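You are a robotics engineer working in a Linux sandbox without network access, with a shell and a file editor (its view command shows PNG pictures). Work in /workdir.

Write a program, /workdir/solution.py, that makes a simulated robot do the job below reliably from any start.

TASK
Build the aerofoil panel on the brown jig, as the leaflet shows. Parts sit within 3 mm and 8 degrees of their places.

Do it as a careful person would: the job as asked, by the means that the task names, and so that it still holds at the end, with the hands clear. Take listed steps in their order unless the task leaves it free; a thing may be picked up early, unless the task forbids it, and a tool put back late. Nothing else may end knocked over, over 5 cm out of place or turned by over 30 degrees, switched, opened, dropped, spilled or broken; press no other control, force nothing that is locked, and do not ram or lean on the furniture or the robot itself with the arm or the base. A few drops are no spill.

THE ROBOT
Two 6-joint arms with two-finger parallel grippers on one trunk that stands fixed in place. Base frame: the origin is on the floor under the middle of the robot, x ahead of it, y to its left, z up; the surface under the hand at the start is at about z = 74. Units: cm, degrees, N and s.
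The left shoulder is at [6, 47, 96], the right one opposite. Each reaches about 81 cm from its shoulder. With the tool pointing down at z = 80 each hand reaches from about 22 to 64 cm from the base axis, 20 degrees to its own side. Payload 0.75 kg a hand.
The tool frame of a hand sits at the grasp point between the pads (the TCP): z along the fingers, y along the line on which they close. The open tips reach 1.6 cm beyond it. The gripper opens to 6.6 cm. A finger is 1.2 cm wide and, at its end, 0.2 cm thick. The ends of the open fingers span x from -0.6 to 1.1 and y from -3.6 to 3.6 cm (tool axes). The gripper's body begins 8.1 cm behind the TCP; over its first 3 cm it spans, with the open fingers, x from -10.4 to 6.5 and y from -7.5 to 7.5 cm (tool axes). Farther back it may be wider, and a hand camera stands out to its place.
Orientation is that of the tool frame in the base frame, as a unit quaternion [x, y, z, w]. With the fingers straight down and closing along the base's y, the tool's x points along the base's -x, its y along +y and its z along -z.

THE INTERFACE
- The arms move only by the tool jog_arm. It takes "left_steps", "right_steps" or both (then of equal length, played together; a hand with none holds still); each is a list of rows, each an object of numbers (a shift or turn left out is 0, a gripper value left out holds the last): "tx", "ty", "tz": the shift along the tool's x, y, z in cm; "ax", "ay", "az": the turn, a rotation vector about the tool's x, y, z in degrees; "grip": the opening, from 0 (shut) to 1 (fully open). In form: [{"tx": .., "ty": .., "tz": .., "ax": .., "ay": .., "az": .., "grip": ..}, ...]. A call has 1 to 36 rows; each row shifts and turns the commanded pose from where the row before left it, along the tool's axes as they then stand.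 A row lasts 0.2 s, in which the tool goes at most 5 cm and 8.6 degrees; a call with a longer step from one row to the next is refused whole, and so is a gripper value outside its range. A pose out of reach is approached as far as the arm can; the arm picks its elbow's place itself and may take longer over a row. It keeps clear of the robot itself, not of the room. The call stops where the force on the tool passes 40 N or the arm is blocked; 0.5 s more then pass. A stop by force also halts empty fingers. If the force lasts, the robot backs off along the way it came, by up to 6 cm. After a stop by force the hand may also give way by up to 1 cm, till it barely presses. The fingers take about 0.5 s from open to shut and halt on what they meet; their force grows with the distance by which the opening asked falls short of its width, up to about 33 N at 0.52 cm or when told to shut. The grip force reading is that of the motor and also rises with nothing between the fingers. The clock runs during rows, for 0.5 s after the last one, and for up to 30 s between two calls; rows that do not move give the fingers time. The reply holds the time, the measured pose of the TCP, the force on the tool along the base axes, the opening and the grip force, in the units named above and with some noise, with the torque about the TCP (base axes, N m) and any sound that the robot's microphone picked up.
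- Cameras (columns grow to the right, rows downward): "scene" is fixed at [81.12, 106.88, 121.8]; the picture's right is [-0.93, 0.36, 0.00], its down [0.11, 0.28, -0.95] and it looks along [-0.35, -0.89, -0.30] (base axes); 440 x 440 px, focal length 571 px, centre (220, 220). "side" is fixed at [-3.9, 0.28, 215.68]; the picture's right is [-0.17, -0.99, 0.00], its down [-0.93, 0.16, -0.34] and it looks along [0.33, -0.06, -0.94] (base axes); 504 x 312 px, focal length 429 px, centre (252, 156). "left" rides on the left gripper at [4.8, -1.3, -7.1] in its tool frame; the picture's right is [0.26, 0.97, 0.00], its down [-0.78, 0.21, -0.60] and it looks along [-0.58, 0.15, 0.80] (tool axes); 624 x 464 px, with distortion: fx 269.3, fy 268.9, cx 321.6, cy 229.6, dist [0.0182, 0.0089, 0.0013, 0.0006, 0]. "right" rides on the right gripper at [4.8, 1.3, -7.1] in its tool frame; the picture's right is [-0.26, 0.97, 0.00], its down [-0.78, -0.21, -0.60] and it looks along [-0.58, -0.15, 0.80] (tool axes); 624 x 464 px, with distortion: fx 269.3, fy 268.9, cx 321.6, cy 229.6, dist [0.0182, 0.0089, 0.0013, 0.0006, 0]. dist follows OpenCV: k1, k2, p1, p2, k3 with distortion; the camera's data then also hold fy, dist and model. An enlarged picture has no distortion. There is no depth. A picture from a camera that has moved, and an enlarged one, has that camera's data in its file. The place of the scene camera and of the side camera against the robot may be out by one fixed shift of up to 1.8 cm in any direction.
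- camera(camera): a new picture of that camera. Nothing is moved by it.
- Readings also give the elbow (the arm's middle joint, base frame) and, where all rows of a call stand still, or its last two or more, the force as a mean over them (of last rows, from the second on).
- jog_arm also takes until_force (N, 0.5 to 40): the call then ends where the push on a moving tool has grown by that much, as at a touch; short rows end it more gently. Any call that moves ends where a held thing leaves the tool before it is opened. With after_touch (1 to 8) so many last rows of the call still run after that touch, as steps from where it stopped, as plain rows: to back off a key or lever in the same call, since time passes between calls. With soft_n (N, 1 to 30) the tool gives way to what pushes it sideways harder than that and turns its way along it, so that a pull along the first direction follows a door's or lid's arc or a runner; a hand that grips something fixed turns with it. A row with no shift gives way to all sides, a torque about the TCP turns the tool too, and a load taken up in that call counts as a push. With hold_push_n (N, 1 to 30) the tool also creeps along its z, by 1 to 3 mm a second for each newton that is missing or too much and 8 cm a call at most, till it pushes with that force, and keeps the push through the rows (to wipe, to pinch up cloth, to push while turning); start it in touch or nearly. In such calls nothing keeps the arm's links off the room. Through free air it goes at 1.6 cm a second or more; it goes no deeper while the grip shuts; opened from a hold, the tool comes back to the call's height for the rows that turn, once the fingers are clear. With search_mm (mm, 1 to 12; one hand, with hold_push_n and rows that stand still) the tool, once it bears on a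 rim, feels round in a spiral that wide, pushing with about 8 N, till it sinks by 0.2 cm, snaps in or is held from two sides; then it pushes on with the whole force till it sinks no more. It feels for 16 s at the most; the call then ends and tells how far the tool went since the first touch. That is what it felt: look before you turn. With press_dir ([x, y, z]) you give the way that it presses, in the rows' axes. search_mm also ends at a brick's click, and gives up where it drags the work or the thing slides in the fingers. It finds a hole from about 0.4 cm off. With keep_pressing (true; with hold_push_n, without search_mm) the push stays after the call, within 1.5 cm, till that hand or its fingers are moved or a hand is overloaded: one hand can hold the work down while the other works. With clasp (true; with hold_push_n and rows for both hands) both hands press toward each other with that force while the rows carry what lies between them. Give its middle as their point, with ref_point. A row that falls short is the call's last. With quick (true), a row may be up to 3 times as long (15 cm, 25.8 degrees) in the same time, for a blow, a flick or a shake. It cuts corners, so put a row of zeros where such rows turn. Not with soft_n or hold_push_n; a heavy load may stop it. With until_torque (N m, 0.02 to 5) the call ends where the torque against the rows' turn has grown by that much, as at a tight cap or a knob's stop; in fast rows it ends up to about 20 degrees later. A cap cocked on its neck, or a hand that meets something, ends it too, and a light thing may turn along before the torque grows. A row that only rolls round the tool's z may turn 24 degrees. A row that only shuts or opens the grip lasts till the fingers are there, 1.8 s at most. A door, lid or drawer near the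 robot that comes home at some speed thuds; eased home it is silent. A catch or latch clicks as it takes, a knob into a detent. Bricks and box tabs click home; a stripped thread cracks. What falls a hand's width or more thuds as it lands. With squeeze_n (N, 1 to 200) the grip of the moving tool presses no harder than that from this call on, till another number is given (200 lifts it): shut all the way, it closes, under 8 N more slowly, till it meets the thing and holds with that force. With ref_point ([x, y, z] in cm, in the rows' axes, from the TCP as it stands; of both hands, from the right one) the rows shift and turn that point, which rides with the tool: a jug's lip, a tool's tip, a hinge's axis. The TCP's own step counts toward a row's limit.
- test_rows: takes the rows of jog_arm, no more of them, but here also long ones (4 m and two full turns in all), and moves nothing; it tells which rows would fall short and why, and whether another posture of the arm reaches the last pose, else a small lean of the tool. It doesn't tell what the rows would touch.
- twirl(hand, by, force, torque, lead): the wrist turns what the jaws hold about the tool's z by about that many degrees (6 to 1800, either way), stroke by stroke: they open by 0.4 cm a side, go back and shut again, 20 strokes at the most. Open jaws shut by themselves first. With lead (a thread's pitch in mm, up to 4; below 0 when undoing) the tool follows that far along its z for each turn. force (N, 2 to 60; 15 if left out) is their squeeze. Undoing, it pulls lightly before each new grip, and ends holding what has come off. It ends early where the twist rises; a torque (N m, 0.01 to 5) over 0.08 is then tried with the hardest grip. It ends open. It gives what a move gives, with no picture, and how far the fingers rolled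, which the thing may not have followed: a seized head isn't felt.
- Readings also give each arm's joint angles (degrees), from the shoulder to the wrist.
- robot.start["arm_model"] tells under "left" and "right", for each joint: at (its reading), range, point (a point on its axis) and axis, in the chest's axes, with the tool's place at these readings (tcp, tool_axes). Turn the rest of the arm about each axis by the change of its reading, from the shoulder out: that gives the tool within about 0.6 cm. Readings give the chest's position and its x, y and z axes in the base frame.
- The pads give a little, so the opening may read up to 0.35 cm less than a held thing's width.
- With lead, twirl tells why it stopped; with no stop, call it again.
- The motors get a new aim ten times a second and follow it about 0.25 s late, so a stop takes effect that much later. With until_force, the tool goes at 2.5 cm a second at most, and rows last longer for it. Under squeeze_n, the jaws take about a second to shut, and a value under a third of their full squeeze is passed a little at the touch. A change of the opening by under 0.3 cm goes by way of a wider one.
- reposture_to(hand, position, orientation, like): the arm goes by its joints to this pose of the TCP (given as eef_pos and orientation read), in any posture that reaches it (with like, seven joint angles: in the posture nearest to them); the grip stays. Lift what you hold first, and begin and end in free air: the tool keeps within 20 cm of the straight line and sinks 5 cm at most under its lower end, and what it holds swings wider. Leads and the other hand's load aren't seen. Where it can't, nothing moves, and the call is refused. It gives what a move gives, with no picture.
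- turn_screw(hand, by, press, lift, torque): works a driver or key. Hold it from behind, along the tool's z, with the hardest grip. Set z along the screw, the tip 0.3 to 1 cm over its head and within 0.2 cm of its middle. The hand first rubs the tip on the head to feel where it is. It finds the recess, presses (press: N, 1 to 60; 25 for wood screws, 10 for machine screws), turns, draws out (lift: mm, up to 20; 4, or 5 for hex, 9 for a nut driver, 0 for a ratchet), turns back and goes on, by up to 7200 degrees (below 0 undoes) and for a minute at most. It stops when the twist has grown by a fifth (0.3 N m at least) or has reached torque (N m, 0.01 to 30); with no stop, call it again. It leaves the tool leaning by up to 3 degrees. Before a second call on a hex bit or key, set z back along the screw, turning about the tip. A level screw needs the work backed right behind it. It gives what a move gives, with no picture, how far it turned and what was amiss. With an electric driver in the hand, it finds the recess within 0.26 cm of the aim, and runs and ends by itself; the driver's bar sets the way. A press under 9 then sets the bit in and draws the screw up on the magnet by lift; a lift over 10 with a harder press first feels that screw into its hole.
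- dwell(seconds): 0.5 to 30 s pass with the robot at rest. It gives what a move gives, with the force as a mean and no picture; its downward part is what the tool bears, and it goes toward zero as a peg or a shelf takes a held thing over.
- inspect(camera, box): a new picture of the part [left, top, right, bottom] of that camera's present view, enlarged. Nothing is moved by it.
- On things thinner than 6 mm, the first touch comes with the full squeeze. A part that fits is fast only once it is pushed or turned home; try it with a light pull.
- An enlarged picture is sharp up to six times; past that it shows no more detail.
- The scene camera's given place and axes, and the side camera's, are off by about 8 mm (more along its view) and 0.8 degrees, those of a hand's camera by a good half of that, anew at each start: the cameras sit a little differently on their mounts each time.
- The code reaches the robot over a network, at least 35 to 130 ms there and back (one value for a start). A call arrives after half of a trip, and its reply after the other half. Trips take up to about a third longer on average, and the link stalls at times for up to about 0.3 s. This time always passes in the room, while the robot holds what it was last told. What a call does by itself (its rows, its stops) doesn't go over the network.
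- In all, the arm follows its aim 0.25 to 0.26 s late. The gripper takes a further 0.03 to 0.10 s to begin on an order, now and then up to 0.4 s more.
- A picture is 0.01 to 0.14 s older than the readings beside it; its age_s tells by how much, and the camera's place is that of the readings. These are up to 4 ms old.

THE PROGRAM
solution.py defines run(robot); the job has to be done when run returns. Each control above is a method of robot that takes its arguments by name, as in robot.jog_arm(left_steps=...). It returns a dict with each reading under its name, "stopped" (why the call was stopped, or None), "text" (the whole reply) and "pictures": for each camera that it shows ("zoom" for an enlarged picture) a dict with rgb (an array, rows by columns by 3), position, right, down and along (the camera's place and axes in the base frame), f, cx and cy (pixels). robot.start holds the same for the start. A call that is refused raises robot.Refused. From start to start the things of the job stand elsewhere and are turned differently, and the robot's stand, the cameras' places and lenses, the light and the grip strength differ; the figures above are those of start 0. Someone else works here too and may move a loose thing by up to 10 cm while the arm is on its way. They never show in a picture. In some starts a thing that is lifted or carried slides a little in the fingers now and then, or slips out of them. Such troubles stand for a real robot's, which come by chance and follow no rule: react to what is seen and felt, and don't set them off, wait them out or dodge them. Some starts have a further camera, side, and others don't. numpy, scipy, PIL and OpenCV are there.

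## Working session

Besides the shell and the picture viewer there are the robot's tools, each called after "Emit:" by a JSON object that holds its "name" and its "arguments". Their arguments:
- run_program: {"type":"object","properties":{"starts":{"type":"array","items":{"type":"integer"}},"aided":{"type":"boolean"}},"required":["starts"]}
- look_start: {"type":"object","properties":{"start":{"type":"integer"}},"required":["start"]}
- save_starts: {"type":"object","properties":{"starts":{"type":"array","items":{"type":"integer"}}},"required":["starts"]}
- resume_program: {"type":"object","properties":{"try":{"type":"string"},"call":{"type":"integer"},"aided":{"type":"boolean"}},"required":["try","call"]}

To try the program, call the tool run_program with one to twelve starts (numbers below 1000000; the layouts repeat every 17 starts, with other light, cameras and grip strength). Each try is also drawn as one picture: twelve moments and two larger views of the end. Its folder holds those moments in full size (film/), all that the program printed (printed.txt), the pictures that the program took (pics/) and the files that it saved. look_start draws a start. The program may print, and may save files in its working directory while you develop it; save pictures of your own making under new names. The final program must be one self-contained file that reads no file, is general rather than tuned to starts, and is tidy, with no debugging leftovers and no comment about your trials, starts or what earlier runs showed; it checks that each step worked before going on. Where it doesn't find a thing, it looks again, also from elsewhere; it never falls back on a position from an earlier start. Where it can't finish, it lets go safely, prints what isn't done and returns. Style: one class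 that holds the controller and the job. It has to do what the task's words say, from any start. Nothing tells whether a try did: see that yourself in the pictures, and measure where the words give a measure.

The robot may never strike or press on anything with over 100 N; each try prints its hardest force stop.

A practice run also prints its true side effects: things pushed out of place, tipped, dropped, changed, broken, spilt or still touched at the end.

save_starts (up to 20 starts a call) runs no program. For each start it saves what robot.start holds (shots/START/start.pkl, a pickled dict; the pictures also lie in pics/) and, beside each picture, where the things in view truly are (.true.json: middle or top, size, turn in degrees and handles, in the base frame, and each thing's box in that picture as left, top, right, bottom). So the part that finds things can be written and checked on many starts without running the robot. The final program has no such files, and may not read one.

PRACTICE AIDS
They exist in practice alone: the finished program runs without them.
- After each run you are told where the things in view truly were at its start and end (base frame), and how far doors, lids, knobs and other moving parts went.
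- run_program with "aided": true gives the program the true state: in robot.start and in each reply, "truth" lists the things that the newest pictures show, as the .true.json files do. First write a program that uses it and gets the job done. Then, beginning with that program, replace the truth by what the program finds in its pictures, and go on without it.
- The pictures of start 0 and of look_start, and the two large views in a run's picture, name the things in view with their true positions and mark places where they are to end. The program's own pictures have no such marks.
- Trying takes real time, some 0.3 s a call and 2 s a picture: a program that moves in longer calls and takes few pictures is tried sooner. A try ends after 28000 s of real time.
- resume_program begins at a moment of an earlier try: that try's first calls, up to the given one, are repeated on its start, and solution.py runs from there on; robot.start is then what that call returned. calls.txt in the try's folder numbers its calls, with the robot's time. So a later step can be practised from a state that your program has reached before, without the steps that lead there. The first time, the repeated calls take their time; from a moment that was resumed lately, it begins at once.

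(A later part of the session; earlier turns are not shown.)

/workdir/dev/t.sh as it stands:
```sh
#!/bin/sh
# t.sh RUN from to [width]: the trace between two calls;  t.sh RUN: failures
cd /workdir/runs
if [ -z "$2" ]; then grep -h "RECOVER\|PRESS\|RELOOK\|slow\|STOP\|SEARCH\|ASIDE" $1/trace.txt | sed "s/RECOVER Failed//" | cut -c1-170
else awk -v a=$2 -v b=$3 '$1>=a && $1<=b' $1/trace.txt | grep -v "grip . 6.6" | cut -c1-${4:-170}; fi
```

```bash
cd /workdir; dev/t.sh 028_start2 650 725 200 | grep -v "grip"; cat src/d_shapes.py
```

```text
 650   track l ok [1.00 .98] [.01 .04 .02][.4 .1 -.7] @ [-5.99 13.84 .02][.4 .1 -.7]
 650   misfit [.06 .03]
 650  === 15 tray 0.0
 650  misfit [46.34 -1.72]
 650  PICK right tip[.0 .0 1.1] z[.5 .0 -.9] cam[.9 .0 .5]
 653   again 1.97 [.16 .03 -.02 -.13 -.28 .38]
 654   steady 0 [.12 .10 .24] [.1 .1 .3]
 657   steady 2 [.06 .04 -.03] [-.0 -.0 -.1]
 660   track r ok [.82 .61] [.01 -.01 .03][-.1 .1 -.2] @ [-19.89 -41.60 3.37][-.4 -.5 170.0]
 660  INSERT right 
 663   track r ok [.92 .68] [.01 -.01 -.00][.1 .0 -.2] @ [-.23 -.34 3.62][-.2 .2 .3]
 665   steady 2 [.06 .09 -.07] [.0 -.3 .0]
 666   track r ok [.94 .70] [.01 -.00 .00][.1 .1 -.1] @ [-.11 .14 3.43][.1 -.5 -.1]
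 672   steady 6 [-.00 -.05 -.10] [.0 .0 -.1]
 678   lower [.04 -.01 3.02 s0.2] [.15 .11 2.83 s0.4] [-.01 -.11 2.33 s0.3] [.00 .03 1.92 s0.4] [.17 .21 1.81 s0.6] [.18 .02 1.83 s1.0]
 679   track r ok [.95 .70] [.01 -.01 .01][.2 .0 -.1] @ [-.01 .04 1.65][.4 -.4 .0]
 679   misfit [.18 1.66]
 680   rub 0.3 [-.12 -.02 .01]
 680   lower 
 681   track r ok [.94 .70] [.01 -.01 .01][.1 -.0 -.2] @ [-.12 .04 1.64][.2 .1 .2]
 681   misfit [.10 1.64]
 682   rub 0.5 [.08 .08 -.00]
 682   lower 
 683   track r ok [.93 .69] [.01 -.01 .01][.1 -.0 -.1] @ [-.03 .08 1.65][.2 .1 .1]
 683   misfit [.19 1.66]
 685   track r ok [.89 .65] [.01 -.01 .00][-.2 .2 -.3] @ [-.15 .23 3.75][.2 .2 .3]
 687   steady 2 [.03 -.10 -.07] [-.1 -.3 -.1]
 688   track r ok [.92 .68] [.01 -.01 .00][.1 -.0 -.2] @ [-.19 -.10 3.34][.1 -.1 -.0]
 690   steady 2 [-.02 -.02 -.09] [.0 -.0 .1]
 695   lower [.01 .02 2.97 s0.3] [.00 .09 2.62 s0.2] [-.06 -.03 2.12 s0.2] [.04 .13 1.89 s0.3] [.08 .15 1.85 s0.7]
 696   track r ok [.93 .69] [.01 -.01 .01][.1 .0 -.1] @ [-.10 .18 1.67][.3 -.3 .2]
 696   misfit [.21 1.68]
 697   rub 0.3 [-.04 -.21 .02]
 697   lower 
 698   track r ok [.93 .69] [.01 -.01 .01][.2 -.0 -.1] @ [-.15 -.02 1.67][-.1 .1 -.1]
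 698   misfit [.06 1.68]
 699   rub 0.5 [.17 .10 -.07]
 699   lower 
 700   track r ok [.94 .70] [.01 -.01 .01][.1 .0 -.2] @ [.03 .07 1.65][.2 -.3 .1]
 700   misfit [.24 1.66]
 702   track r ok [.93 .68] [.01 -.00 .00][.1 .2 -.2] @ [-.04 .11 3.69][.0 -.3 -.3]
 704   steady 2 [-.11 -.05 -.16] [.1 .4 .4]
 705   track r ok [.92 .67] [.01 -.00 .00][.1 .1 -.1] @ [-.32 -.05 3.24][.2 .5 .4]
 709   steady 4 [.02 -.08 -.31] [.0 .2 .1]
 715   lower [.11 -.16 2.76 s-0.2] [.00 .04 2.56 s0.1] [-.04 .21 2.27 s0.1] [.02 .03 1.92 s0.2] [.10 .00 1.81 s0.6] [.13 .13 1.83 s1.0]
 716   cal r True 0.58 721 [.08 -.06 -.02 -.09 -.12 -.22]
 716   track r ok [.94 .69] [.01 -.00 .01][.1 -.0 -.2] @ [-.05 .10 1.70][.5 -.2 .1]
 716   misfit [.18 1.71]
 717   rub 0.3 [-.07 -.03 .01]
 717   lower 
 718   track r ok [.95 .71] [.01 -.00 .01][.1 -.0 -.2] @ [-.13 .09 1.70][.3 -.1 .3]
 718   misfit [.11 1.71]
 719   rub 0.5 [.21 -.08 -.07]
 719   lower 
 720   track r ok [.95 .71] [.01 -.01 .02][.2 -.1 -.1] @ [.08 .05 1.62][.5 -.2 .0]
 720   misfit [.28 1.63]
 721  RECOVER Failed('the tray does not go in')
 723  track r ok [.93 .72] [.01 -.00 .00][.3 -.1 -.1] @ [-.21 .10 8.48][.4 .1 .1]
 723  INSERT right 


# ---------------------------------------------------------------- the things (x along the chord, y along the span)

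TABLE = 74.0
BOARD = 1.85                                  # the jig's thickness; its origin is the middle of its top
STATIONS = np.array([-16.2, -11.5, -6.9, -2.3, 2.3, 6.9, 11.5, 16.2])
TABS = (-5.4, 5.2)


def fingers(width):
    """The ends of the two fingers in the tool's frame; the picture shows only their outline."""
    shape = Shape()
    for s in (-1, 1):
        shape.loft(rectangle((-0.26, 0.74), (s * width / 2, s * (width / 2 + 0.18)), 1.62),
                   rectangle((-1.73, 1.58), (s * (width / 2 + 0.41), s * (width / 2 + 1.97)), -2.5), rims=(True, False))
    shape.sharp[:] = False
    return shape


def finger_screens(width):
    shape = Shape()
    for s in (-1, 1):
        shape.loft(rectangle((-0.3, 0.8), (s * (width / 2 - 0.02), s * (width / 2 + 0.24)), 1.68),
                   rectangle((-3.7, 2.8), (s * (width / 2 + 0.83), s * (width / 2 + 3.9)), -7.0), solid=False)
        shape.box((-1, 3.05), (s * (width / 2 + 0.88), s * (width / 2 + 2.5)), (-7, -5.1), solid=False)
    return shape.triangles


def opened(width, by=1.4):
    return np.round(np.minimum(width + by, 6.6), 1)


@lru_cache(None)
def gripper(width):
    """The hand as solids. All but the ends of the fingers are grown by the room that they need."""
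    shape = Shape()
    shape.triangles = finger_screens(width)
    for s in (-1, 1):
        rings = [rectangle(x, (s * (width / 2 + inner), s * (width / 2 + outer)), z) for z, x, inner, outer in
                 ((1.62, (-0.26, 0.74), 0, 0.18), (-2.5, (-1.8, 1.65), 0.3, 2.0), (-8, (-4.0, 3.2), 0.3, 4.0))]
        shape.add_solid(rings[0] + rings[1]).add_solid(rings[1] + rings[2])
    for x, y, z in ((span(0, 3.1), span(0, 8.3), (-11.6, -7.0)), ((2.5, 7.2), span(0, 3.0), (-11, -5.8)),
                    ((-11.6, -3), span(0, 3.2), (-15.4, -8.9)), (span(0, 3.9), span(0, 3.9), (-25, -11))):
        shape.add_solid(rectangle(x, y, z[0]) + rectangle(x, y, z[1]))
    return shape


def jig():
    shape = Shape().box(span(0, 9.47), span(0, 18.96), (-BOARD, 0), True, caps=(False, False))
    for y in STATIONS:
        half = 0.34 if abs(y) > 16 else 0.24
        for x in TABS:
            shape.loft(rectangle(span(x, 0.75), span(y, half), -0.19), rectangle(span(x, 0.84), span(y, half + 0.09), 0),
                       caps=(False, False), rims=("foot", True), hollow=True, seams=False)
    shape.prism([(-8.5, 0), (-7.53, 0), (-8.11, 0.38), (-8.58, 0.38)], span(0, 16.5))
    for x in (-2.2, 1.8):
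        shape.box(span(x, 0.15), span(0, 1.2), (0, 0.46), True)
    for end in (-1, 1):
        for s in (-1, 1):
            shape.loft(rectangle((-3.28 + s * 0.425, -3.28 + s), (end * 16.68, end * 18.3), 0),
                       rectangle((-3.28 + s * 0.6, -3.28 + s), (end * 16.68, end * 18.3), 0.71), rims=("foot", True))
        shape.loft(rectangle(span(-3.28, 0.44), (end * 17.65, end * 18.4), 0),
                   rectangle(span(-3.28, 0.44), (end * 17.8, end * 18.4), 0.71), rims=("foot", True))
    return shape


NOSE = [(-3.87, 2.59), (-4.77, 2.55), (-5.9, 2.37), (-6.87, 2.08), (-7.49, 1.83), (-8.07, 1.4), (-8.27, 0.93), (-8.07, 0.52),
        (-7.49, 0.16), (-6.75, 0)]


def rib(half, holes):
    def tab(x):
        return [(x - 0.71, 0), (x - 0.71, -0.95), (x - 0.56, -1.1), (x + 0.56, -1.1), (x + 0.71, -0.95), (x + 0.71, 0)]

    profile = (NOSE + tab(TABS[0]) + [(-3.87, 0), (-3.72, 0.15), (-3.72, 0.8), (-2.86, 0.8), (-2.86, 0.15), (-2.71, 0)] + tab(TABS[1])
               + [(8.73, 0), (8.73, 0.28), (6.2, 1.02), (3.51, 1.7), (3.36, 1.56), (3.36, 0.98), (2.5, 0.98), (2.5, 1.8), (2.35, 1.96),
                  (0.7, 2.24), (-1.0, 2.46), (-2.71, 2.58), (-2.86, 2.43), (-2.86, 1.8), (-3.72, 1.8), (-3.72, 2.44)])
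    shape = Shape().prism(profile, span(0, half), solid=False)
    for ring in ([p for p in profile if p[1] >= 0], tab(TABS[0]), tab(TABS[1])):
        shape.add_solid([(x, y, z) for x, z in ring for y in span(0, half)])
    ring = circle(0, 0, 1, 14)
    for x, z, radius, length in holes:
        shape.prism(ring * radius + [x, z] + np.sign(ring[:, :1]) * [length, 0], span(0, half), caps=(False, False), hollow=True, seams=False)
    return shape


def nose_block():
    """Its origin lies 6 cm before the jig's."""
    profile = [(2.08, 0), (2.23, 0.15), (2.23, 2.59)] + [(x + 6, z) for x, z in NOSE[1:]]
    return Shape().prism([(x, max(z, 0.12)) for x, z in profile], span(0, 2.05)).add_solid(rectangle((-0.8, 2.1), span(0, 1.9), 0) + [(0, 0, 1)])


def pitot():
    shape = nose_block().loft(rectangle((-0.46, 1.25), span(0, 0.29), 2.3), rectangle((-0.46, 1.25), span(0, 0.29), 4.58), rims=(False, True))
    ring = circle(0, 4.3, 0.15, 12)
    return shape.loft([(-3.45, *p) for p in ring], [(-0.46, *p) for p in ring], rims=(False, False))


def tray():
    def ring(x, y, z):
        return rectangle(span(0, x), span(0, y), z)

    bare = dict(caps=(False, False), solid=False)
    shape = Shape().add_solid(ring(1.69, 2.04, 1.55) + ring(1.69, 2.04, 0.25) + ring(1.55, 1.9, 0))
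    shape.loft(ring(1.69, 2.04, 0.25), ring(1.69, 2.04, 1.55), **bare)
    shape.loft(ring(1.55, 1.9, 0), ring(1.69, 2.04, 0.25), rims=(True, False), **bare)
    shape.loft(ring(0.63, 1.19, 0), ring(0.63, 1.19, 1.39), rims=(True, False), hollow=True, **bare)
    shape.loft(ring(0.63, 1.19, 1.39), ring(0.77, 1.33, 1.55), hollow=True, **bare)
    for inner, outer in ((ring(0.77, 1.33, 1.549), ring(1.69, 2.04, 1.55)), (ring(0.63, 1.19, 0), ring(1.55, 1.9, 0.001))):
        shape.loft(inner, outer, rims=(False, False), seams=False, **bare)
    return shape


def servo():
    shape = Shape().box(span(0, 0.595), span(0, 1.15), (0, 2.28)).box(span(0, 0.595), span(0, 1.59), (1.58, 1.79))
    ring = circle(0, 0.56, 0.575)
    return shape.loft(level(ring, 2.28), level(ring, 2.66), rims=("foot", True)).loft(level(ring, 2.86), level(ring, 3.03))


def spar():
    return Shape().box(span(0, 0.4), span(0, 17.6), span(0, 0.4))


def tube():
    return Shape().prism(circle(0, 0, 0.4, 24), span(0, 17.6))


def rack():
    """Its origin is the middle of its top."""
    return Shape().box(span(0, 7.0), span(0, 10.4), (-1.6, 0), True)


def stand():
    """The two bars that the spars lie on, with their pegs. Its origin is the middle between their tops."""
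    shape = Shape()
    for y in (-11, 11):
        shape.box(span(0, 4.4), span(y, 0.8), (-1.2, 0), True)
        for x in (-3.65, -2.35, -0.65, 0.65, 2.35, 3.65):
            shape.box(span(x, 0.14), span(y, 0.8), (0, 0.6), True)
    return shape


def leaflet():
    """Its origin is the middle of its front foot; only its front shows edges."""
    front = np.array([(0, -21, 0.45), (0, 21, 0.45), (14.7, 21, 26.1), (14.7, -21, 26.1)])
    shape = Shape().loft(front, front + [0.15, 0, -0.1], solid=False)
    return shape.add_solid([(x, y, z) for x, z in ((-0.1, 0), (-0.1, 0.5), (14.7, 26.3), (30, 0)) for y in (-21, 21)])


def trunk():
    """The slab that the arms stand on, in the base frame."""
    return Shape().add_solid([(x, y, z) for x in (-20, 17.5) for y in (-70, 70) for z in (60, 84)])


def room():
    """The table, the other work on its left half and the wall at its right end, in the jig's frame."""
    shape = Shape().add_solid([(x, y, z) for x in (-26, 44) for y in (-56, 130) for z in (-9, -BOARD)])
    shape.add_solid([(x, y, z) for x in (-26, 44) for y in (47.5, 130) for z in (-9, 0.8)])
    return shape.add_solid([(x, y, z) for x in (-90, 44) for y in (-70, -55.3) for z in (-9, 70)])
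```

```bash
cd /workdir; dev/t.sh 028_start16 430 460 200 | grep -v "grip\|steady"; dev/t.sh 028_start16 700 782 200 | grep -v "grip\|steady"; cat dev/v.py; cat dev/lib.py
```

```text
 432   track l ok [.86 .65] [-.05 -.04 -.15][1.5 1.0 -.3] @ [-.05 16.16 -.15][1.5 1.0 -.3]
 432   misfit [.11 -.01]
 432  === 9 foam block -13.8
 432  misfit [26.55 -1.81]
 432  misfit [29.52 -1.81]
 432  misfit [38.71 -1.84]
 432  misfit [29.91 -1.81]
 432  misfit [19.27 -1.83]
 432  misfit [24.55 -1.86]
 432  PICK right tip[1.1 .0 1.8] z[.3 .0 -1.0] cam[1.0 .0 .3]
 435   again 2.08 [-.01 -.03 .01 -.10 .09 .09]
 441   track r ok [.88 .87] [-.09 .00 .04][.1 -.1 .2] @ [13.36 -30.24 3.16][.1 .3 -47.8]
 441  INSERT right 
 444   track r ok [.97 .89] [-.08 .00 .04][.2 -.2 .2] @ [-6.06 -13.93 3.79][-.1 .4 .3]
 445   track r ok [.97 .90] [-.08 .00 .04][.2 -.2 .2] @ [-6.06 -13.93 3.73][-.2 .5 .3]
 453   lower [.03 .04 2.12 s-0.1] [-.01 -.05 1.60 s-0.2] [.02 -.01 1.23 s-0.1] [-.07 .10 .80 s-0.2] [-.07 .00 .40 s-0.2] [-.00 -.06 -.15 s-0.3]
 454   track r ok [.99 .93] [-.07 .00 .03][.2 -.3 .2] @ [-6.01 -13.88 .83][-.1 .0 .1]
 454   misfit [.08 -.22]
 459   track r ok [1.00 .96] [.08 .01 -.01][.1 .4 .0] @ [-5.92 -13.79 -.01][.1 .4 .0]
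 459   misfit [.09 .01]
 459  === 10 foam block -9.2
 459  misfit [33.61 -1.81]
 459  misfit [43.14 -1.84]
 459  misfit [34.35 -1.81]
 459  misfit [23.70 -1.83]
 459  misfit [28.38 -1.86]
 459  PICK right tip[1.1 .0 1.8] z[.3 .0 -1.0] cam[1.0 .0 .3]
 702   track r ok [.83 .73] [-.01 .06 .08][.1 -.0 -.3] @ [-.21 .06 .08][.1 -.0 -.3]
 702   misfit [.06 .08]
 702  === 17 spruce spar 0.0
 702  misfit [19.34 -3.21]
 702  PICK right tip[.0 .0 -.3] z[.0 .0 -1.0] cam[-.0 1.0 .0]
 704   track r ok [1.00 .98] [.01 .03 -.11][.7 -1.0 .3] @ [-22.40 .56 -1.47][-.4 3.8 -.5]
 704   again 1.96 [.01 .03 -.11 .67 -.95 .35]
 710   track r ok [1.00 .94] [.00 -.01 -.01][-.4 .4 .0] @ [-22.56 .42 3.74][.2 3.3 -.0]
 710  INSERT right 
 714   track l ok [.85 .77] [-.12 .01 -.11][-.4 .7 .1] @ [-3.41 -.17 6.26][.1 .3 -.3]
 717   track l ok [.84 .80] [-.14 .00 -.06][-.2 .7 .1] @ [-3.41 .07 4.36][.1 .0 .2]
 720   track l ok [.85 .84] [-.09 -.00 -.04][-.2 .6 .1] @ [-3.29 -.02 3.84][-.2 -.0 .2]
 727   lower [.01 -.06 1.20 s-0.0] [.16 -.07 .86 s0.0] [-.00 .03 .54 s0.1] [.03 .06 .53 s0.5] [.07 .08 .50 s0.9]
 729   track l ok [.85 .81] [-.14 .01 -.12][.0 -.9 -.4] @ [-3.25 .07 2.64][-1.2 .2 .5]
 729   misfit [.21 .81]
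 730   rub 0.3 [.01 .12 -.07]
 730   lower 
 732   track l ok [.90 .88] [-.16 .00 -.10][-.1 -1.3 .0] @ [-3.23 .17 2.58][-1.4 .1 .1]
 732   misfit [.20 .82]
 733   rub 0.5 [-.15 -.12 -.36]
 734   lower [-.01 .16 .13 s0.7]
 736   track l ok [.94 .89] [-.16 -.01 -.08][.1 -1.2 .2] @ [-3.27 .21 2.19][-.2 -.2 -.1]
 736   misfit [.21 .05]
 742   track l ok [.99 .93] [.01 .16 .02][.0 .2 -.0] @ [-3.28 .16 2.22][.0 .2 -.0]
 742   misfit [.16 .03]
 742  === 18 carbon tube 0.0
 742  misfit [20.05 -1.60]
 742  PICK right tip[.0 4.6 -.4] z[.0 .0 -1.0] cam[-.0 1.0 .0]
 745   track r ok [.99 .95] [-.01 -.02 -.01][.1 .0 .0] @ [-17.12 -.04 -.24][.0 .0 .0]
 745   again 1.74 [-.01 -.02 -.01 .06 .01 .00]
 752   track r ok [.94 .91] [-.05 -.00 -.09][-.0 .1 .2] @ [-17.19 -.30 4.80][.2 .2 .4]
 752  INSERT right 
 756   track l ok [.78 .70] [.00 .01 -.10][-.0 -2.5 .1] @ [2.91 -.24 5.75][-2.8 -30.2 -.0]
 759   track l ok [.81 .66] [.04 .02 -.26][-.1 -.5 .1] @ [2.77 .37 3.71][2.4 -30.1 .1]
 763   track l ok [.73 .67] [-.03 .01 .09][-.0 -3.1 -.4] @ [3.08 -.11 3.17][-2.8 -30.2 .1]
 773   lower [-.02 -.02 1.63 s0.1] [-.08 .01 1.20 s0.0] [.01 .05 .62 s-0.1] [.13 .07 .34 s-0.1] [.14 .07 .15 s0.1] [.08 .02 .04 s0.2]
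 775   track l ok [.81 .73] [.00 .01 .03][.0 -4.8 -.6] @ [2.88 -.00 1.41][-1.7 -29.9 -.3]
 775   misfit [.26 .49]
 781   track l ok [.95 .82] [-.06 -.00 -.06][-.1 -.1 -.1] @ [2.87 -.00 1.32][-.1 -.1 -.1]
 781   misfit [.10 -.04]
 781  === 19 pitot block 0.0
 781  misfit [29.42 -1.84]
 781  PICK right tip[.4 .0 3.0] z[.0 .0 -1.0] cam[1.0 .0 .0]
"v.py RUN n.. [s=scale] [c=l,t,r,b] [raw=1] [cols=3]"
from lib import *
run=sys.argv[1];o=dict(a.split('=') for a in sys.argv[2:] if '=' in a);d=load_run(run);sc=float(o.get('s',1));ims=[]
for n in [int(a) for a in sys.argv[2:] if '=' not in a]:
    n=min(d['scenes'],key=lambda k:abs(k-n-.1));B,v=scene(run,n,d)
    if 'raw' in o: B.things=[]
    im=draw(B,v,sc);l,t,r,b=(np.array(eval(o.get('c','0,0,624,400')))*sc).astype(int);im=im[t:b,l:r].copy();cv2.putText(im,str(n),(4,16),0,.6,(255,255,0),2);ims.append(im)
tile(ims,min(len(ims),int(o.get('cols',3))),'/workdir/tmp/m.png')
import pickle,time,sys
exec(''.join(open(f'/workdir/src/{n}.py').read() for n in('a_geom','b_view','c_arm','d_shapes','d_kinds','e_core','f_find','g_plan','h_move','i_job','y_debug')))
def load_shots(run):
    out={}
    for k,s in pickle.load(open(f'/workdir/runs/{run}/log.pkl','rb'))[1].items():
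        v=View(s['pic']);v.camera,v.fingers,v.zoom,v.info=s['camera'],s['fingers'],s['zoom'],s;out[k]=v;v.free=v.valid.copy()
        for t in v.pixel(v.fingers): cv2.fillConvexPoly(v.free,np.clip(t,-3000,3000).astype(np.int32),0)
    return out
def ortho(v,T,u,w,ppc=90,name=None,items=()):
    "plane x-z of the frame T (in room)"
    U,W=np.meshgrid(np.arange(*u,1/ppc),np.arange(w[1],w[0],-1/ppc))
    P=carry(T,np.stack([U,0*U,W],-1))
    im=np.clip(v.sample(v.rgb,v.project(P)),0,255)
    im=(255*(im/255)**.7).astype(np.uint8).copy()
    for a in range(int(np.ceil(u[0])),int(u[1])+1):
        x=int(round((a-u[0])*ppc));im[::4,min(x,im.shape[1]-1)]=(255,0,0);cv2.putText(im,str(a),(x+2,12),0,.45,(255,0,0))
    for a in range(int(np.ceil(w[0])),int(w[1])+1):
        y=int(round((w[1]-a)*ppc));im[min(y,im.shape[0]-1),::4]=(255,0,0);cv2.putText(im,str(a),(2,y-2),0,.45,(255,0,0))
    for poly in items:
        for a,b in zip(poly,np.roll(poly,-1,0)):
            for t in np.linspace(0,1,int(np.linalg.norm(np.subtract(a,b))*ppc/4)+2):
                p=np.array(a)*(1-t)+np.array(b)*t
                x,y=int(round((p[0]-u[0])*ppc)),int(round((w[1]-p[1])*ppc))
                if 0<=x<im.shape[1] and 0<=y<im.shape[0]: im[y,x]=(0,255,0)
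    if name: Image.fromarray(im).save(name)
    return im
def tile(ims,cols,name,scale=1):
    h=max(i.shape[0] for i in ims);w=max(i.shape[1] for i in ims)
    M=np.zeros((h*((len(ims)+cols-1)//cols),w*cols,3),np.uint8)
    for k,i in enumerate(ims): M[k//cols*h:k//cols*h+i.shape[0],k%cols*w:k%cols*w+i.shape[1]]=i
    Image.fromarray(cv2.resize(M,None,fx=scale,fy=scale,interpolation=cv2.INTER_AREA)).save(name)
def bundle(make,par,free,views,places,reaches=(6,4,3,2,2),sig=(.15,.25),extra=None,part=(1,1,.01,.01,.01,5),world=None):
    """places: of the shape in each camera (start); world: the shape's place in the room (common prior)"""
    par=dict(par);places=list(places);nv=len(views)
    for reach in reaches:
        S=make(par);others=[make({**par,f:par[f]+1e-4}) for f in free];obs=[]
        for v,T in zip(views,places):
            scr=v.fingers if extra is None else np.concatenate([v.fingers,carry(inv(v.camera),extra)])
            P,N=v.edges(S,T,scr,2)
            a,b=S.edges[:,0],S.edges[:,1];d=b-a
            t=np.clip(((P[:,None]-a)*d).sum(2)/np.maximum((d*d).sum(1),1e-9),0,1);i=np.linalg.norm(a+t[...,None]*d-P[:,None],axis=2).argmin(1);t=t[np.arange(len(P)),i][:,None]
            D=np.array([(o.edges[i,0]*(1-t)+o.edges[i,1]*t-P)/1e-4 for o in others]).reshape(len(free),len(P),3)
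            C=carry(T,P);z=v.zoom**.7;o,s=v.steps_across(v.pixel(C),N,reach*z)
            g=np.c_[N,-(N*C[:,:2]).sum(1)/C[:,2]]*(v.f/C[:,2:])@T[:3,:3]
            obs.append((o/z,np.clip((s-.03)/.08,0,1),np.c_[g,np.radians(np.cross(P,g)),np.einsum('knd,nd->nk',D,g)]/z))
        x=np.zeros(6*nv+6+len(free))
        for it in range(12):
            w0=max(.5,reach*1.0*.75**it);H=np.eye(len(x))*1.;b=np.zeros(len(x));st=[]
            ii=np.arange(6*nv,6*nv+6);H[ii,ii]+=1/np.array(part)**2
            for k,(o,s,A) in enumerate(obs):
                ii=np.r_[6*k:6*k+6,6*nv+6:len(x)]
                r=o-(A@x[ii])[:,None];w=s*np.exp(-(r/w0)**2);j=w.argmax(1);a=np.arange(len(j));r=r[a,j];w=w[a,j]
                H[np.ix_(ii,ii)]+=A.T@(A*w[:,None])*2;b[ii]+=A.T@(w*r)*2;st.append((len(r),(w>.2).mean(),np.sqrt((w*r*r).sum()/max(w.sum(),1e-9))))
                e=log6(inv(places[k])@inv(views[k].camera)@world);W=np.linalg.inv(doubt(*sig));ii=np.r_[6*k:6*k+6,6*nv:6*nv+6];A=np.c_[np.eye(6),-np.eye(6)]
                H[np.ix_(ii,ii)]+=A.T@W@A;b[ii]+=A.T@W@(e-A@x[ii])
            x+=np.linalg.solve(H,b)
        places=[T@exp6(x[6*k:6*k+6]) for k,T in enumerate(places)];world=world@exp6(x[6*nv:6*nv+6])
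        for i,f in enumerate(free): par[f]+=x[6*nv+6+i]
    sd=np.sqrt(np.diag(np.linalg.inv(H)))[6*nv+6:]
    print(' '.join(f'{k}={par[k]:.3f}'+(f'({s:.2f})' if s>.012 else '') for k,s in zip(free,sd)))
    print(' '.join(f'[{n} {a:.2f} {r:.2f}]' for n,a,r in st), log6(world))
    print(np.array([log6(inv(world)@v.camera@T) for v,T in zip(views,places)]))
    return par,places,world
def search(v,S,world,r=.8,dyaw=20):
    best=None
    for yaw in np.arange(-dyaw,dyaw+1,5):
        T=inv(v.camera)@world@spin('z',yaw);a=np.arange(-r,r+.01,.08);Ts=T@shift(*grid(a,a))
        s=v.scores(*v.edges(S,T,v.fingers,6),Ts,2*v.zoom**.7)
        if best is None or s.max()>best[0]: best=s.max(),Ts[s.argmax()]
    return best[1]

import json,glob
class Stub: pass
def builder(st,J=None):
    r=Stub();r.start=pickle.load(open(f'/workdir/shots/{st%17}/start.pkl','rb'));B=PanelBuilder(r)
    if J is not None: B.jig.place=J;B.furnish()
    return B
def truth(st):
    T={}
    for f in glob.glob(f'/workdir/shots/{st%17}/pics/*.true.json'):
        for t in json.load(open(f))['things']: T[tuple(t['centre'])]=t
    return list(T.values())
def load_run(run):
    d=pickle.load(open(f'/workdir/runs/{run}/log.pkl','rb'))
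    files=sorted((f for f in glob.glob(f'/workdir/runs/{run}/pics/*.png') if not os.path.basename(f).startswith('000')),key=lambda f:int(os.path.basename(f).split('_')[0]))
    ns=sorted(d['scenes']);d['files']=dict(zip(ns,files[len(files)-len(ns):]));return d
_B={}
def scene(run,n,d=None):
    "builder with the world as at picture n, and the view"
    d=d or load_run(run);s=d['scenes'][n];f=d['files'][n]
    pic=json.load(open(f[:-3]+'json'));pic['rgb']=np.array(Image.open(f).convert('RGB'))
    st=int(run.split('start')[1].split('_')[0]);B=_B.get(st) or builder(st);_B[st]=B
    B.things=B.things[:8];B.jig.place=s['jig'];B.reference=B.jig.shape
    if s['jig'] is not None: B.furnish()
    for k,T in s['fixtures'].items(): getattr(B,k).place=T
    for a,(w,T) in zip(B.arms,s['bodies']): a.body.shape,a.body.place,a.width,a.held=gripper(opened(w,0)),T,w,None
    arm=getattr(B,s['arm']);arm.mount=s['mount']
    for name,T,seated,held in s['things']:
        t=Thing(B.kinds[name].shape,T,B.kinds[name]);t.seat=True if seated else None;B.things.append(t)
        if seated and 'rib' in name: B.reference=Shape().add(B.reference,np.eye(4)).add(t.shape,inv(B.jig.place)@T)
        if held:
            a=arm if s['hold'] is not None else B.other(arm);a.held=t;a.hold=inv(a.body.place)@T
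    v=View(pic);v.camera,v.arm=s['camera'],arm;v.fingers=carry(inv(arm.mount),arm.body.shape.triangles);v.free=v.valid.copy()
    for t in v.pixel(v.fingers): cv2.fillConvexPoly(v.free,np.clip(t,-3000,3000).astype(np.int32),0)
    return B,v
def draw(B,v,scale=1,gamma=.75):
    im=(255*(np.clip(v.rgb,0,255)/255)**gamma).astype(np.uint8);im=cv2.resize(im,None,fx=scale,fy=scale,interpolation=cv2.INTER_CUBIC)
    for t in B.things:
        if t.place is None or not len(t.shape.edges): continue
        T=inv(v.camera)@t.place;P,_,_=v.edges(t.shape,T,B.screens(v,t),3.5/scale)
        c=(255,0,255) if B.holder(t) else (0,255,255) if t.kind and t.seat is None else (0,255,0)
        for u in (v.pixel(carry(T,P))+.5)*scale-.5: im[int(round(u[1])),int(round(u[0]))]=c
    return im
```

```bash
cd /workdir/dev; python v.py 028_start16 720 729 732 736 742 759 775 781 818 829 831 847 cols=3 s=0.85 raw=1
```

```text
(no output)
```

View /workdir/tmp/m.png

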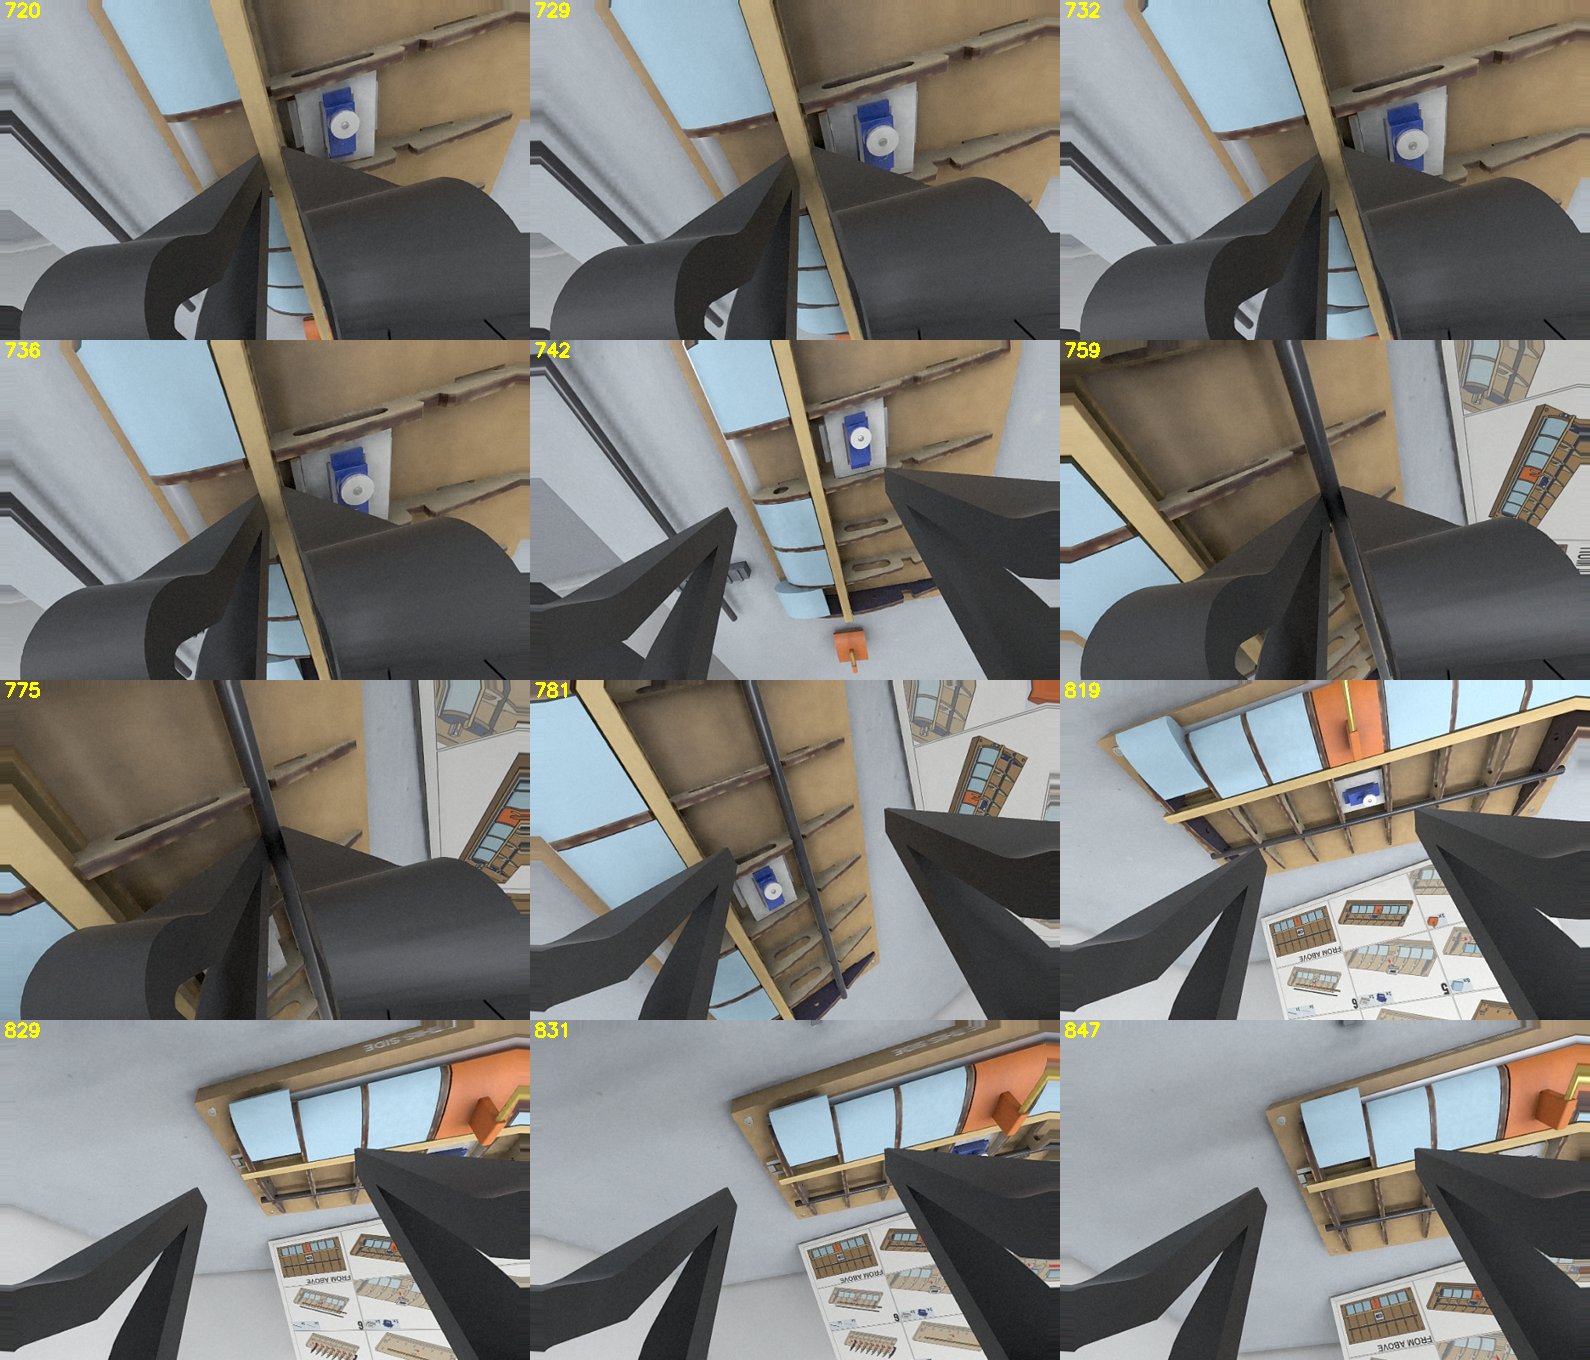

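```bash
cd /workdir; for s in 1 3 6 7 8 9 12 13 14; do echo "== $s"; dev/t.sh 028_start$s | tr '\n' ';' | sed 's/  */ /g' | cut -c1-900; echo; done; for s in 3 7 8 9 12 13 14 16; do grep -B3 -m1 "PRESS spruce" runs/028_start$s/trace.txt | head -3| cut -c1-150 | grep track;  grep -A8 -m1 "PRESS spruce" runs/028_start$s/trace.txt | grep "track"| cut -c1-150; done
```

```text
== 1
 780 RELOOK end rib; 783 RELOOK plywood rib;

== 3
 96 PRESS spruce spar; 109 RELOOK spruce spar; 246 ("a pose is out of the left arm's reach"); 246 ("a pose is out of the left arm's reach"); 246 ("a pose is out of the left arm's reach"); 246 ("a pose is out of the left arm's reach"); 535 PRESS foam block; 545 RELOOK foam block; 577 PRESS foam block; 588 RELOOK foam block; 762 PRESS servo; 776 RELOOK servo;

== 6
 58 SEARCH carbon tube 1; 97 PRESS spruce spar; 113 RELOOK spruce spar; 480 PRESS foam block; 495 RELOOK foam block; 553 PRESS foam block; 563 RELOOK foam block; 642 PRESS foam block; 658 RELOOK foam block; 660 PRESS foam block; 675 RELOOK foam block; 797 ('a carbon tube is not where it was'); 797 SEARCH carbon tube 1; 805 ('a carbon tube is not where it was'); 805 SEARCH carbon tube 1; 910 RELOOK end rib; 913 RELOOK plywood rib; 915 RELOOK pitot block;

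== 7
 96 PRESS spruce spar; 111 RELOOK spruce spar; 137 slow route 1.3; 177 slow route 1.1; 221 slow route 3.9; 519 PRESS foam block; 526 RELOOK foam block;

== 8
 100 PRESS spruce spar; 117 RELOOK spruce spar; 366 slow route 3.7; 366 ('the right arm has no free way'); 369 slow route 3.2; 369 ('the right arm has no free way'); 887 RELOOK end rib; 889 RELOOK end rib;

== 9
 94 PRESS spruce spar; 113 RELOOK spruce spar; 576 PRESS foam block; 594 RELOOK foam block; 629 PRESS foam block; 639 RELOOK foam block; 888 RELOOK plywood rib; 891 RELOOK end rib;

== 12
 98 PRESS spruce spar; 115 RELOOK spruce spar; 482 PRESS foam block; 494 RELOOK foam block; 593 PRESS foam block; 607 RELOOK foam block; 676 RELOOK tray; 750 PRESS spruce spar; 764 RELOOK spruce spar; 839 RELOOK pitot block; 850 RELOOK spruce spar; 856 RELOOK carbon tube;

== 13
 202 slow route 1.5; 485 PRESS foam block; 495 RELOOK foam block;

== 14
 93 PRESS spruce spar; 109 RELOOK spruce spar; 311 slow route 1.9; 591 PRESS foam block; 606 RELOOK foam block; 800 PRESS carbon tube; 816 RELOOK carbon tube; 865 RELOOK end rib;

  96   track l ok [1.00 .92] [.01 -.04 .24][1.0 5.5 -.1] @ [-3.27 -.04 .64][1.0 5.5 -.1]
 115   track r ok [.97 .91] [-.00 -.01 -.06][.1 -.3 .1] @ [-3.28 -.01 .34][.1 -.3 .1]
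  96   track l ok [.86 .83] [-.02 .82 -.03][-.1 -2.9 -.0] @ [-3.30 .82 .37][-.1 -2.9 -.0]
 116   track r ok [1.00 .93] [.01 -.05 -.00][.1 -.6 .1] @ [-3.27 -.05 .40][.1 -.6 .1]
 100   track l ok [.93 .91] [.03 .80 .03][-.2 -1.8 -.0] @ [-3.25 .80 .43][-.2 -1.8 -.0]
 122   track r ok [.94 .87] [-.05 -.06 .04][.0 -.5 -.0] @ [-3.33 -.06 .44][.0 -.5 -.0]
  94   track l ok [1.00 .89] [.05 .09 .46][1.7 4.6 -.1] @ [-3.23 .09 .86][1.7 4.6 -.1]
 119   track r ok [.99 .93] [-.01 -.06 -.06][.1 -.6 .1] @ [-3.29 -.06 .34][.1 -.6 .1]
  98   track l ok [1.00 .86] [.02 .21 .02][-.2 -9.0 -.1] @ [-3.26 .21 .42][-.2 -9.0 -.1]
 120   track r ok [.96 .85] [.03 -.05 -.03][.0 -.3 .0] @ [-3.25 -.05 .37][.0 -.3 .0]
  93   track l ok [.99 .96] [.01 .80 -.00][-.1 -2.4 -.0] @ [-3.27 .80 .40][-.1 -2.4 -.0]
 114   track r ok [.80 .77] [.01 -.06 -.04][.0 -.4 .1] @ [-3.27 -.06 .36][.0 -.4 .1]
  93   track l ok [.96 .90] [.01 .20 .04][-.1 1.1 .0] @ [-3.27 .20 .44][-.1 1.1 .0]
 114   track r ok [1.00 .96] [-.03 -.03 -.02][.1 -.6 .1] @ [-3.31 -.03 .38][.1 -.6 .1]
```

```bash
cd /workdir; dev/t.sh 028_start11 455 625 190 | grep -v "grip\|steady" | grep -v "misfit \[[1-9][0-9]"
```

```text
 455   track l ok [.86 .69] [.00 -.04 -.09][1.0 .3 -.2] @ [.00 16.16 -.09][1.0 .3 -.2]
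 455   misfit [.09 -.05]
 455  === 9 foam block -13.8
 455  PICK right tip[1.1 .0 1.8] z[.3 .0 -1.0] cam[1.0 .0 .3]
 458   again 2.08 [.02 -.16 .01 -.12 -.02 -.02]
 464   track r ok [.86 .85] [-.16 -.00 -.10][-.2 -.3 .1] @ [1.22 -44.29 3.53][-.4 -.2 -30.4]
 464  INSERT right 
 467   track r ok [.74 .70] [.03 .00 -.06][-.0 -1.8 .1] @ [-5.54 -13.94 3.71][.3 1.6 -.2]
 469   track r ok [1.00 .92] [-.15 -.00 -.09][-.1 -.3 .1] @ [-6.05 -13.77 3.52][.1 -1.2 -.1]
 477   lower [.26 .07 1.97 s0.2] [.08 -.14 1.48 s0.1] [.11 .03 1.12 s0.1] [.02 -.05 .70 s0.1] [-.21 .02 .17 s-0.0] [.03 .04 -.08 s0.0]
 478   track r ok [.99 .92] [-.14 .00 -.11][-.2 -.3 .0] @ [-5.99 -13.80 .84][-.3 .1 .3]
 478   misfit [.02 -.20]
 483   track r ok [.76 .63] [-.03 .05 .31][-.2 .4 .5] @ [-6.03 -13.75 .31][-.2 .4 .5]
 483   misfit [.07 .32]
 483   PRESS foam block
 492   lower [.18 .03 1.10 s0.2] [.21 .05 1.07 s0.5] [.22 .09 1.03 s0.9]
 493   RELOOK foam block
 495   track r ok [1.00 .89] [.38 .09 .27][-.2 -14.9 -.2] @ [-5.62 -13.71 .27][-.2 -14.9 -.2]
 495   misfit [.14 .70]
 495   PRESS foam block
 503   lower [.11 .10 1.27 s0.2] [.07 .12 .99 s0.3] [.07 .09 .93 s0.6] [.09 .07 .86 s0.9]
 510   RELOOK foam block
 512   track r ok [.95 .85] [.19 .11 .36][1.0 -6.3 .6] @ [-5.81 -13.69 .36][1.0 -6.3 .6]
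 512   misfit [.10 .55]
 512   PRESS foam block
 520   lower [.07 .04 1.22 s0.0] [.02 .03 .99 s0.2] [.05 .03 .93 s0.5] [.07 .05 .91 s0.9]
 521   RELOOK foam block
 523   track r ok [1.00 .89] [.51 .10 .28][-.2 -15.9 -.1] @ [-5.49 -13.70 .28][-.2 -15.9 -.1]
 523   misfit [.23 .73]
 523  RECOVER Failed('the foam block does not sit in its place')
 523  RECOVER Failed('there is no way to bring a foam block to its place')
 523  SEARCH foam block 6
 525  note foam block 2.07 [19.94 -31.34 -1.88][.1 -.0 107.1] True
 525  note foam block 2.02 [10.73 -30.32 -1.82][.1 -.3 -138.1] True
 525  note foam block 1.79 [-6.09 -13.66 .57][.1 -.2 90.6] True
 525  misfit [2.76 .57]
 525  RECOVER Failed('there is no way to bring a foam block to its place')
 525  misfit [2.76 .57]
 525  RECOVER Failed('there is no way to bring a foam block to its place')
 525  SEARCH foam block 6
 527  note foam block 2.07 [-5.17 -25.72 -1.85][-.0 -.1 120.7] True
 527  note foam block 1.78 [-5.72 -13.69 .08][.1 -.1 .3] True
 527  misfit [.31 .09]
 527  RELOOK foam block
 529  track r ok [.91 .71] [.03 .07 .45][.3 -5.5 1.5] @ [-5.97 -13.73 .45][.3 -5.5 1.5]
 529  misfit [.15 .62]
 529  PRESS foam block
 538  lower [-.06 -.04 1.19 s0.0] [.01 -.11 .91 s0.2] [.07 -.04 .87 s0.5] [.09 -.01 .86 s0.9]
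 545  RELOOK foam block
 547  track r ok [.99 .86] [.44 .11 .38][.0 -13.8 -.1] @ [-5.56 -13.69 .38][.0 -13.8 -.1]
 547  misfit [.20 .78]
 547  PRESS foam block
 555  lower [-.13 -.07 1.01 s-0.2] [-.06 -.12 .93 s0.2] [.05 -.11 .88 s0.5] [.09 -.02 .87 s0.9]
 562  RELOOK foam block
 564  track r ok [.99 .86] [.72 .10 .30][.0 -16.8 .0] @ [-5.28 -13.70 .30][.0 -16.8 .0]
 564  misfit [.42 .78]
 564  PRESS foam block
 572  lower [-.05 .03 1.08 s-0.1] [-.03 -.01 .99 s0.3] [.04 .04 .92 s0.6] [.05 .05 .91 s1.0]
 573  RELOOK foam block
 575  track r ok [.93 .78] [.60 .03 .40][-.7 -15.8 -.1] @ [-5.40 -13.77 .40][-.7 -15.8 -.1]
 575  misfit [.30 .84]
 575  RECOVER Failed('the foam block does not sit in its place')
 575  PICK right tip[1.1 .0 1.8] z[-.3 .0 -1.0] cam[-1.0 .0 .3]
 577   again 1.82 [-.54 .02 .06 .89 15.72 1.04]
 577  PICK right tip[.0 .0 .6] z[.0 .0 -1.0] cam[-.0 -1.0 -.0]
 579   again 1.74 [.45 -.18 -.63 .09 -.14 -1.32]
 585   track r FAILED [.47 .37] [.90 .07 -.01][-.3 .0 .5] @ [-5.09 -13.82 4.77][.9 -.9 -.7]
 585  RECOVER Failed('a held part does not show')
 586  track r FAILED [.32 .33] [-.49 .01 .04][.0 .7 .1] @ [-5.09 -13.82 4.77][.9 -.9 -.7]
 586  SET_ASIDE right 
 591   lower [.03 -.03 .53 s-0.3] [.09 .01 .13 s-0.3] [.05 -.02 -.01 s-0.2]
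 594  SEARCH foam block 6
 596  note foam block 2.07 [-8.87 -33.12 -1.80][-.0 .0 .0] True
 596  PICK right tip[1.1 .0 1.8] z[.3 .0 -1.0] cam[1.0 .0 .3]
 598   again 2.07 [-.14 -.20 .05 -.05 .06 -.13]
 605   track r ok [.94 .90] [-.01 -.00 -.05][.2 -.1 -.1] @ [3.35 -27.25 3.25][-.4 -.3 -14.2]
 605  INSERT right 
 608   track r ok [.98 .94] [-.00 -.00 -.06][.3 -.1 -.1] @ [-6.11 -13.89 3.56][-.0 .3 -.3]
 609   track r ok [.98 .95] [-.00 -.00 -.06][.3 -.1 -.1] @ [-6.15 -13.87 3.53][.1 .4 -.4]
 618   lower [.06 .02 1.89 s0.2] [.12 .11 1.68 s0.4] [-.07 .10 1.26 s0.3] [.02 -.03 .80 s0.3] [.04 -.10 .37 s0.3] [.07 -.02 .04 s0.3]
 619   track r ok [.97 .94] [.00 .00 -.07][.2 -.1 -.2] @ [-5.86 -13.88 1.00][-.2 -.4 .4]
 619   misfit [.16 -.04]
 624   track r ok [.99 .97] [.06 .03 -.01][-.0 .4 -.1] @ [-5.94 -13.77 -.01][-.0 .4 -.1]
 624   misfit [.08 .00]
 624  === 10 foam block -9.2
 624  PICK right tip[1.1 .0 1.8] z[.3 .0 -1.0] cam[1.0 .0 .3]
```

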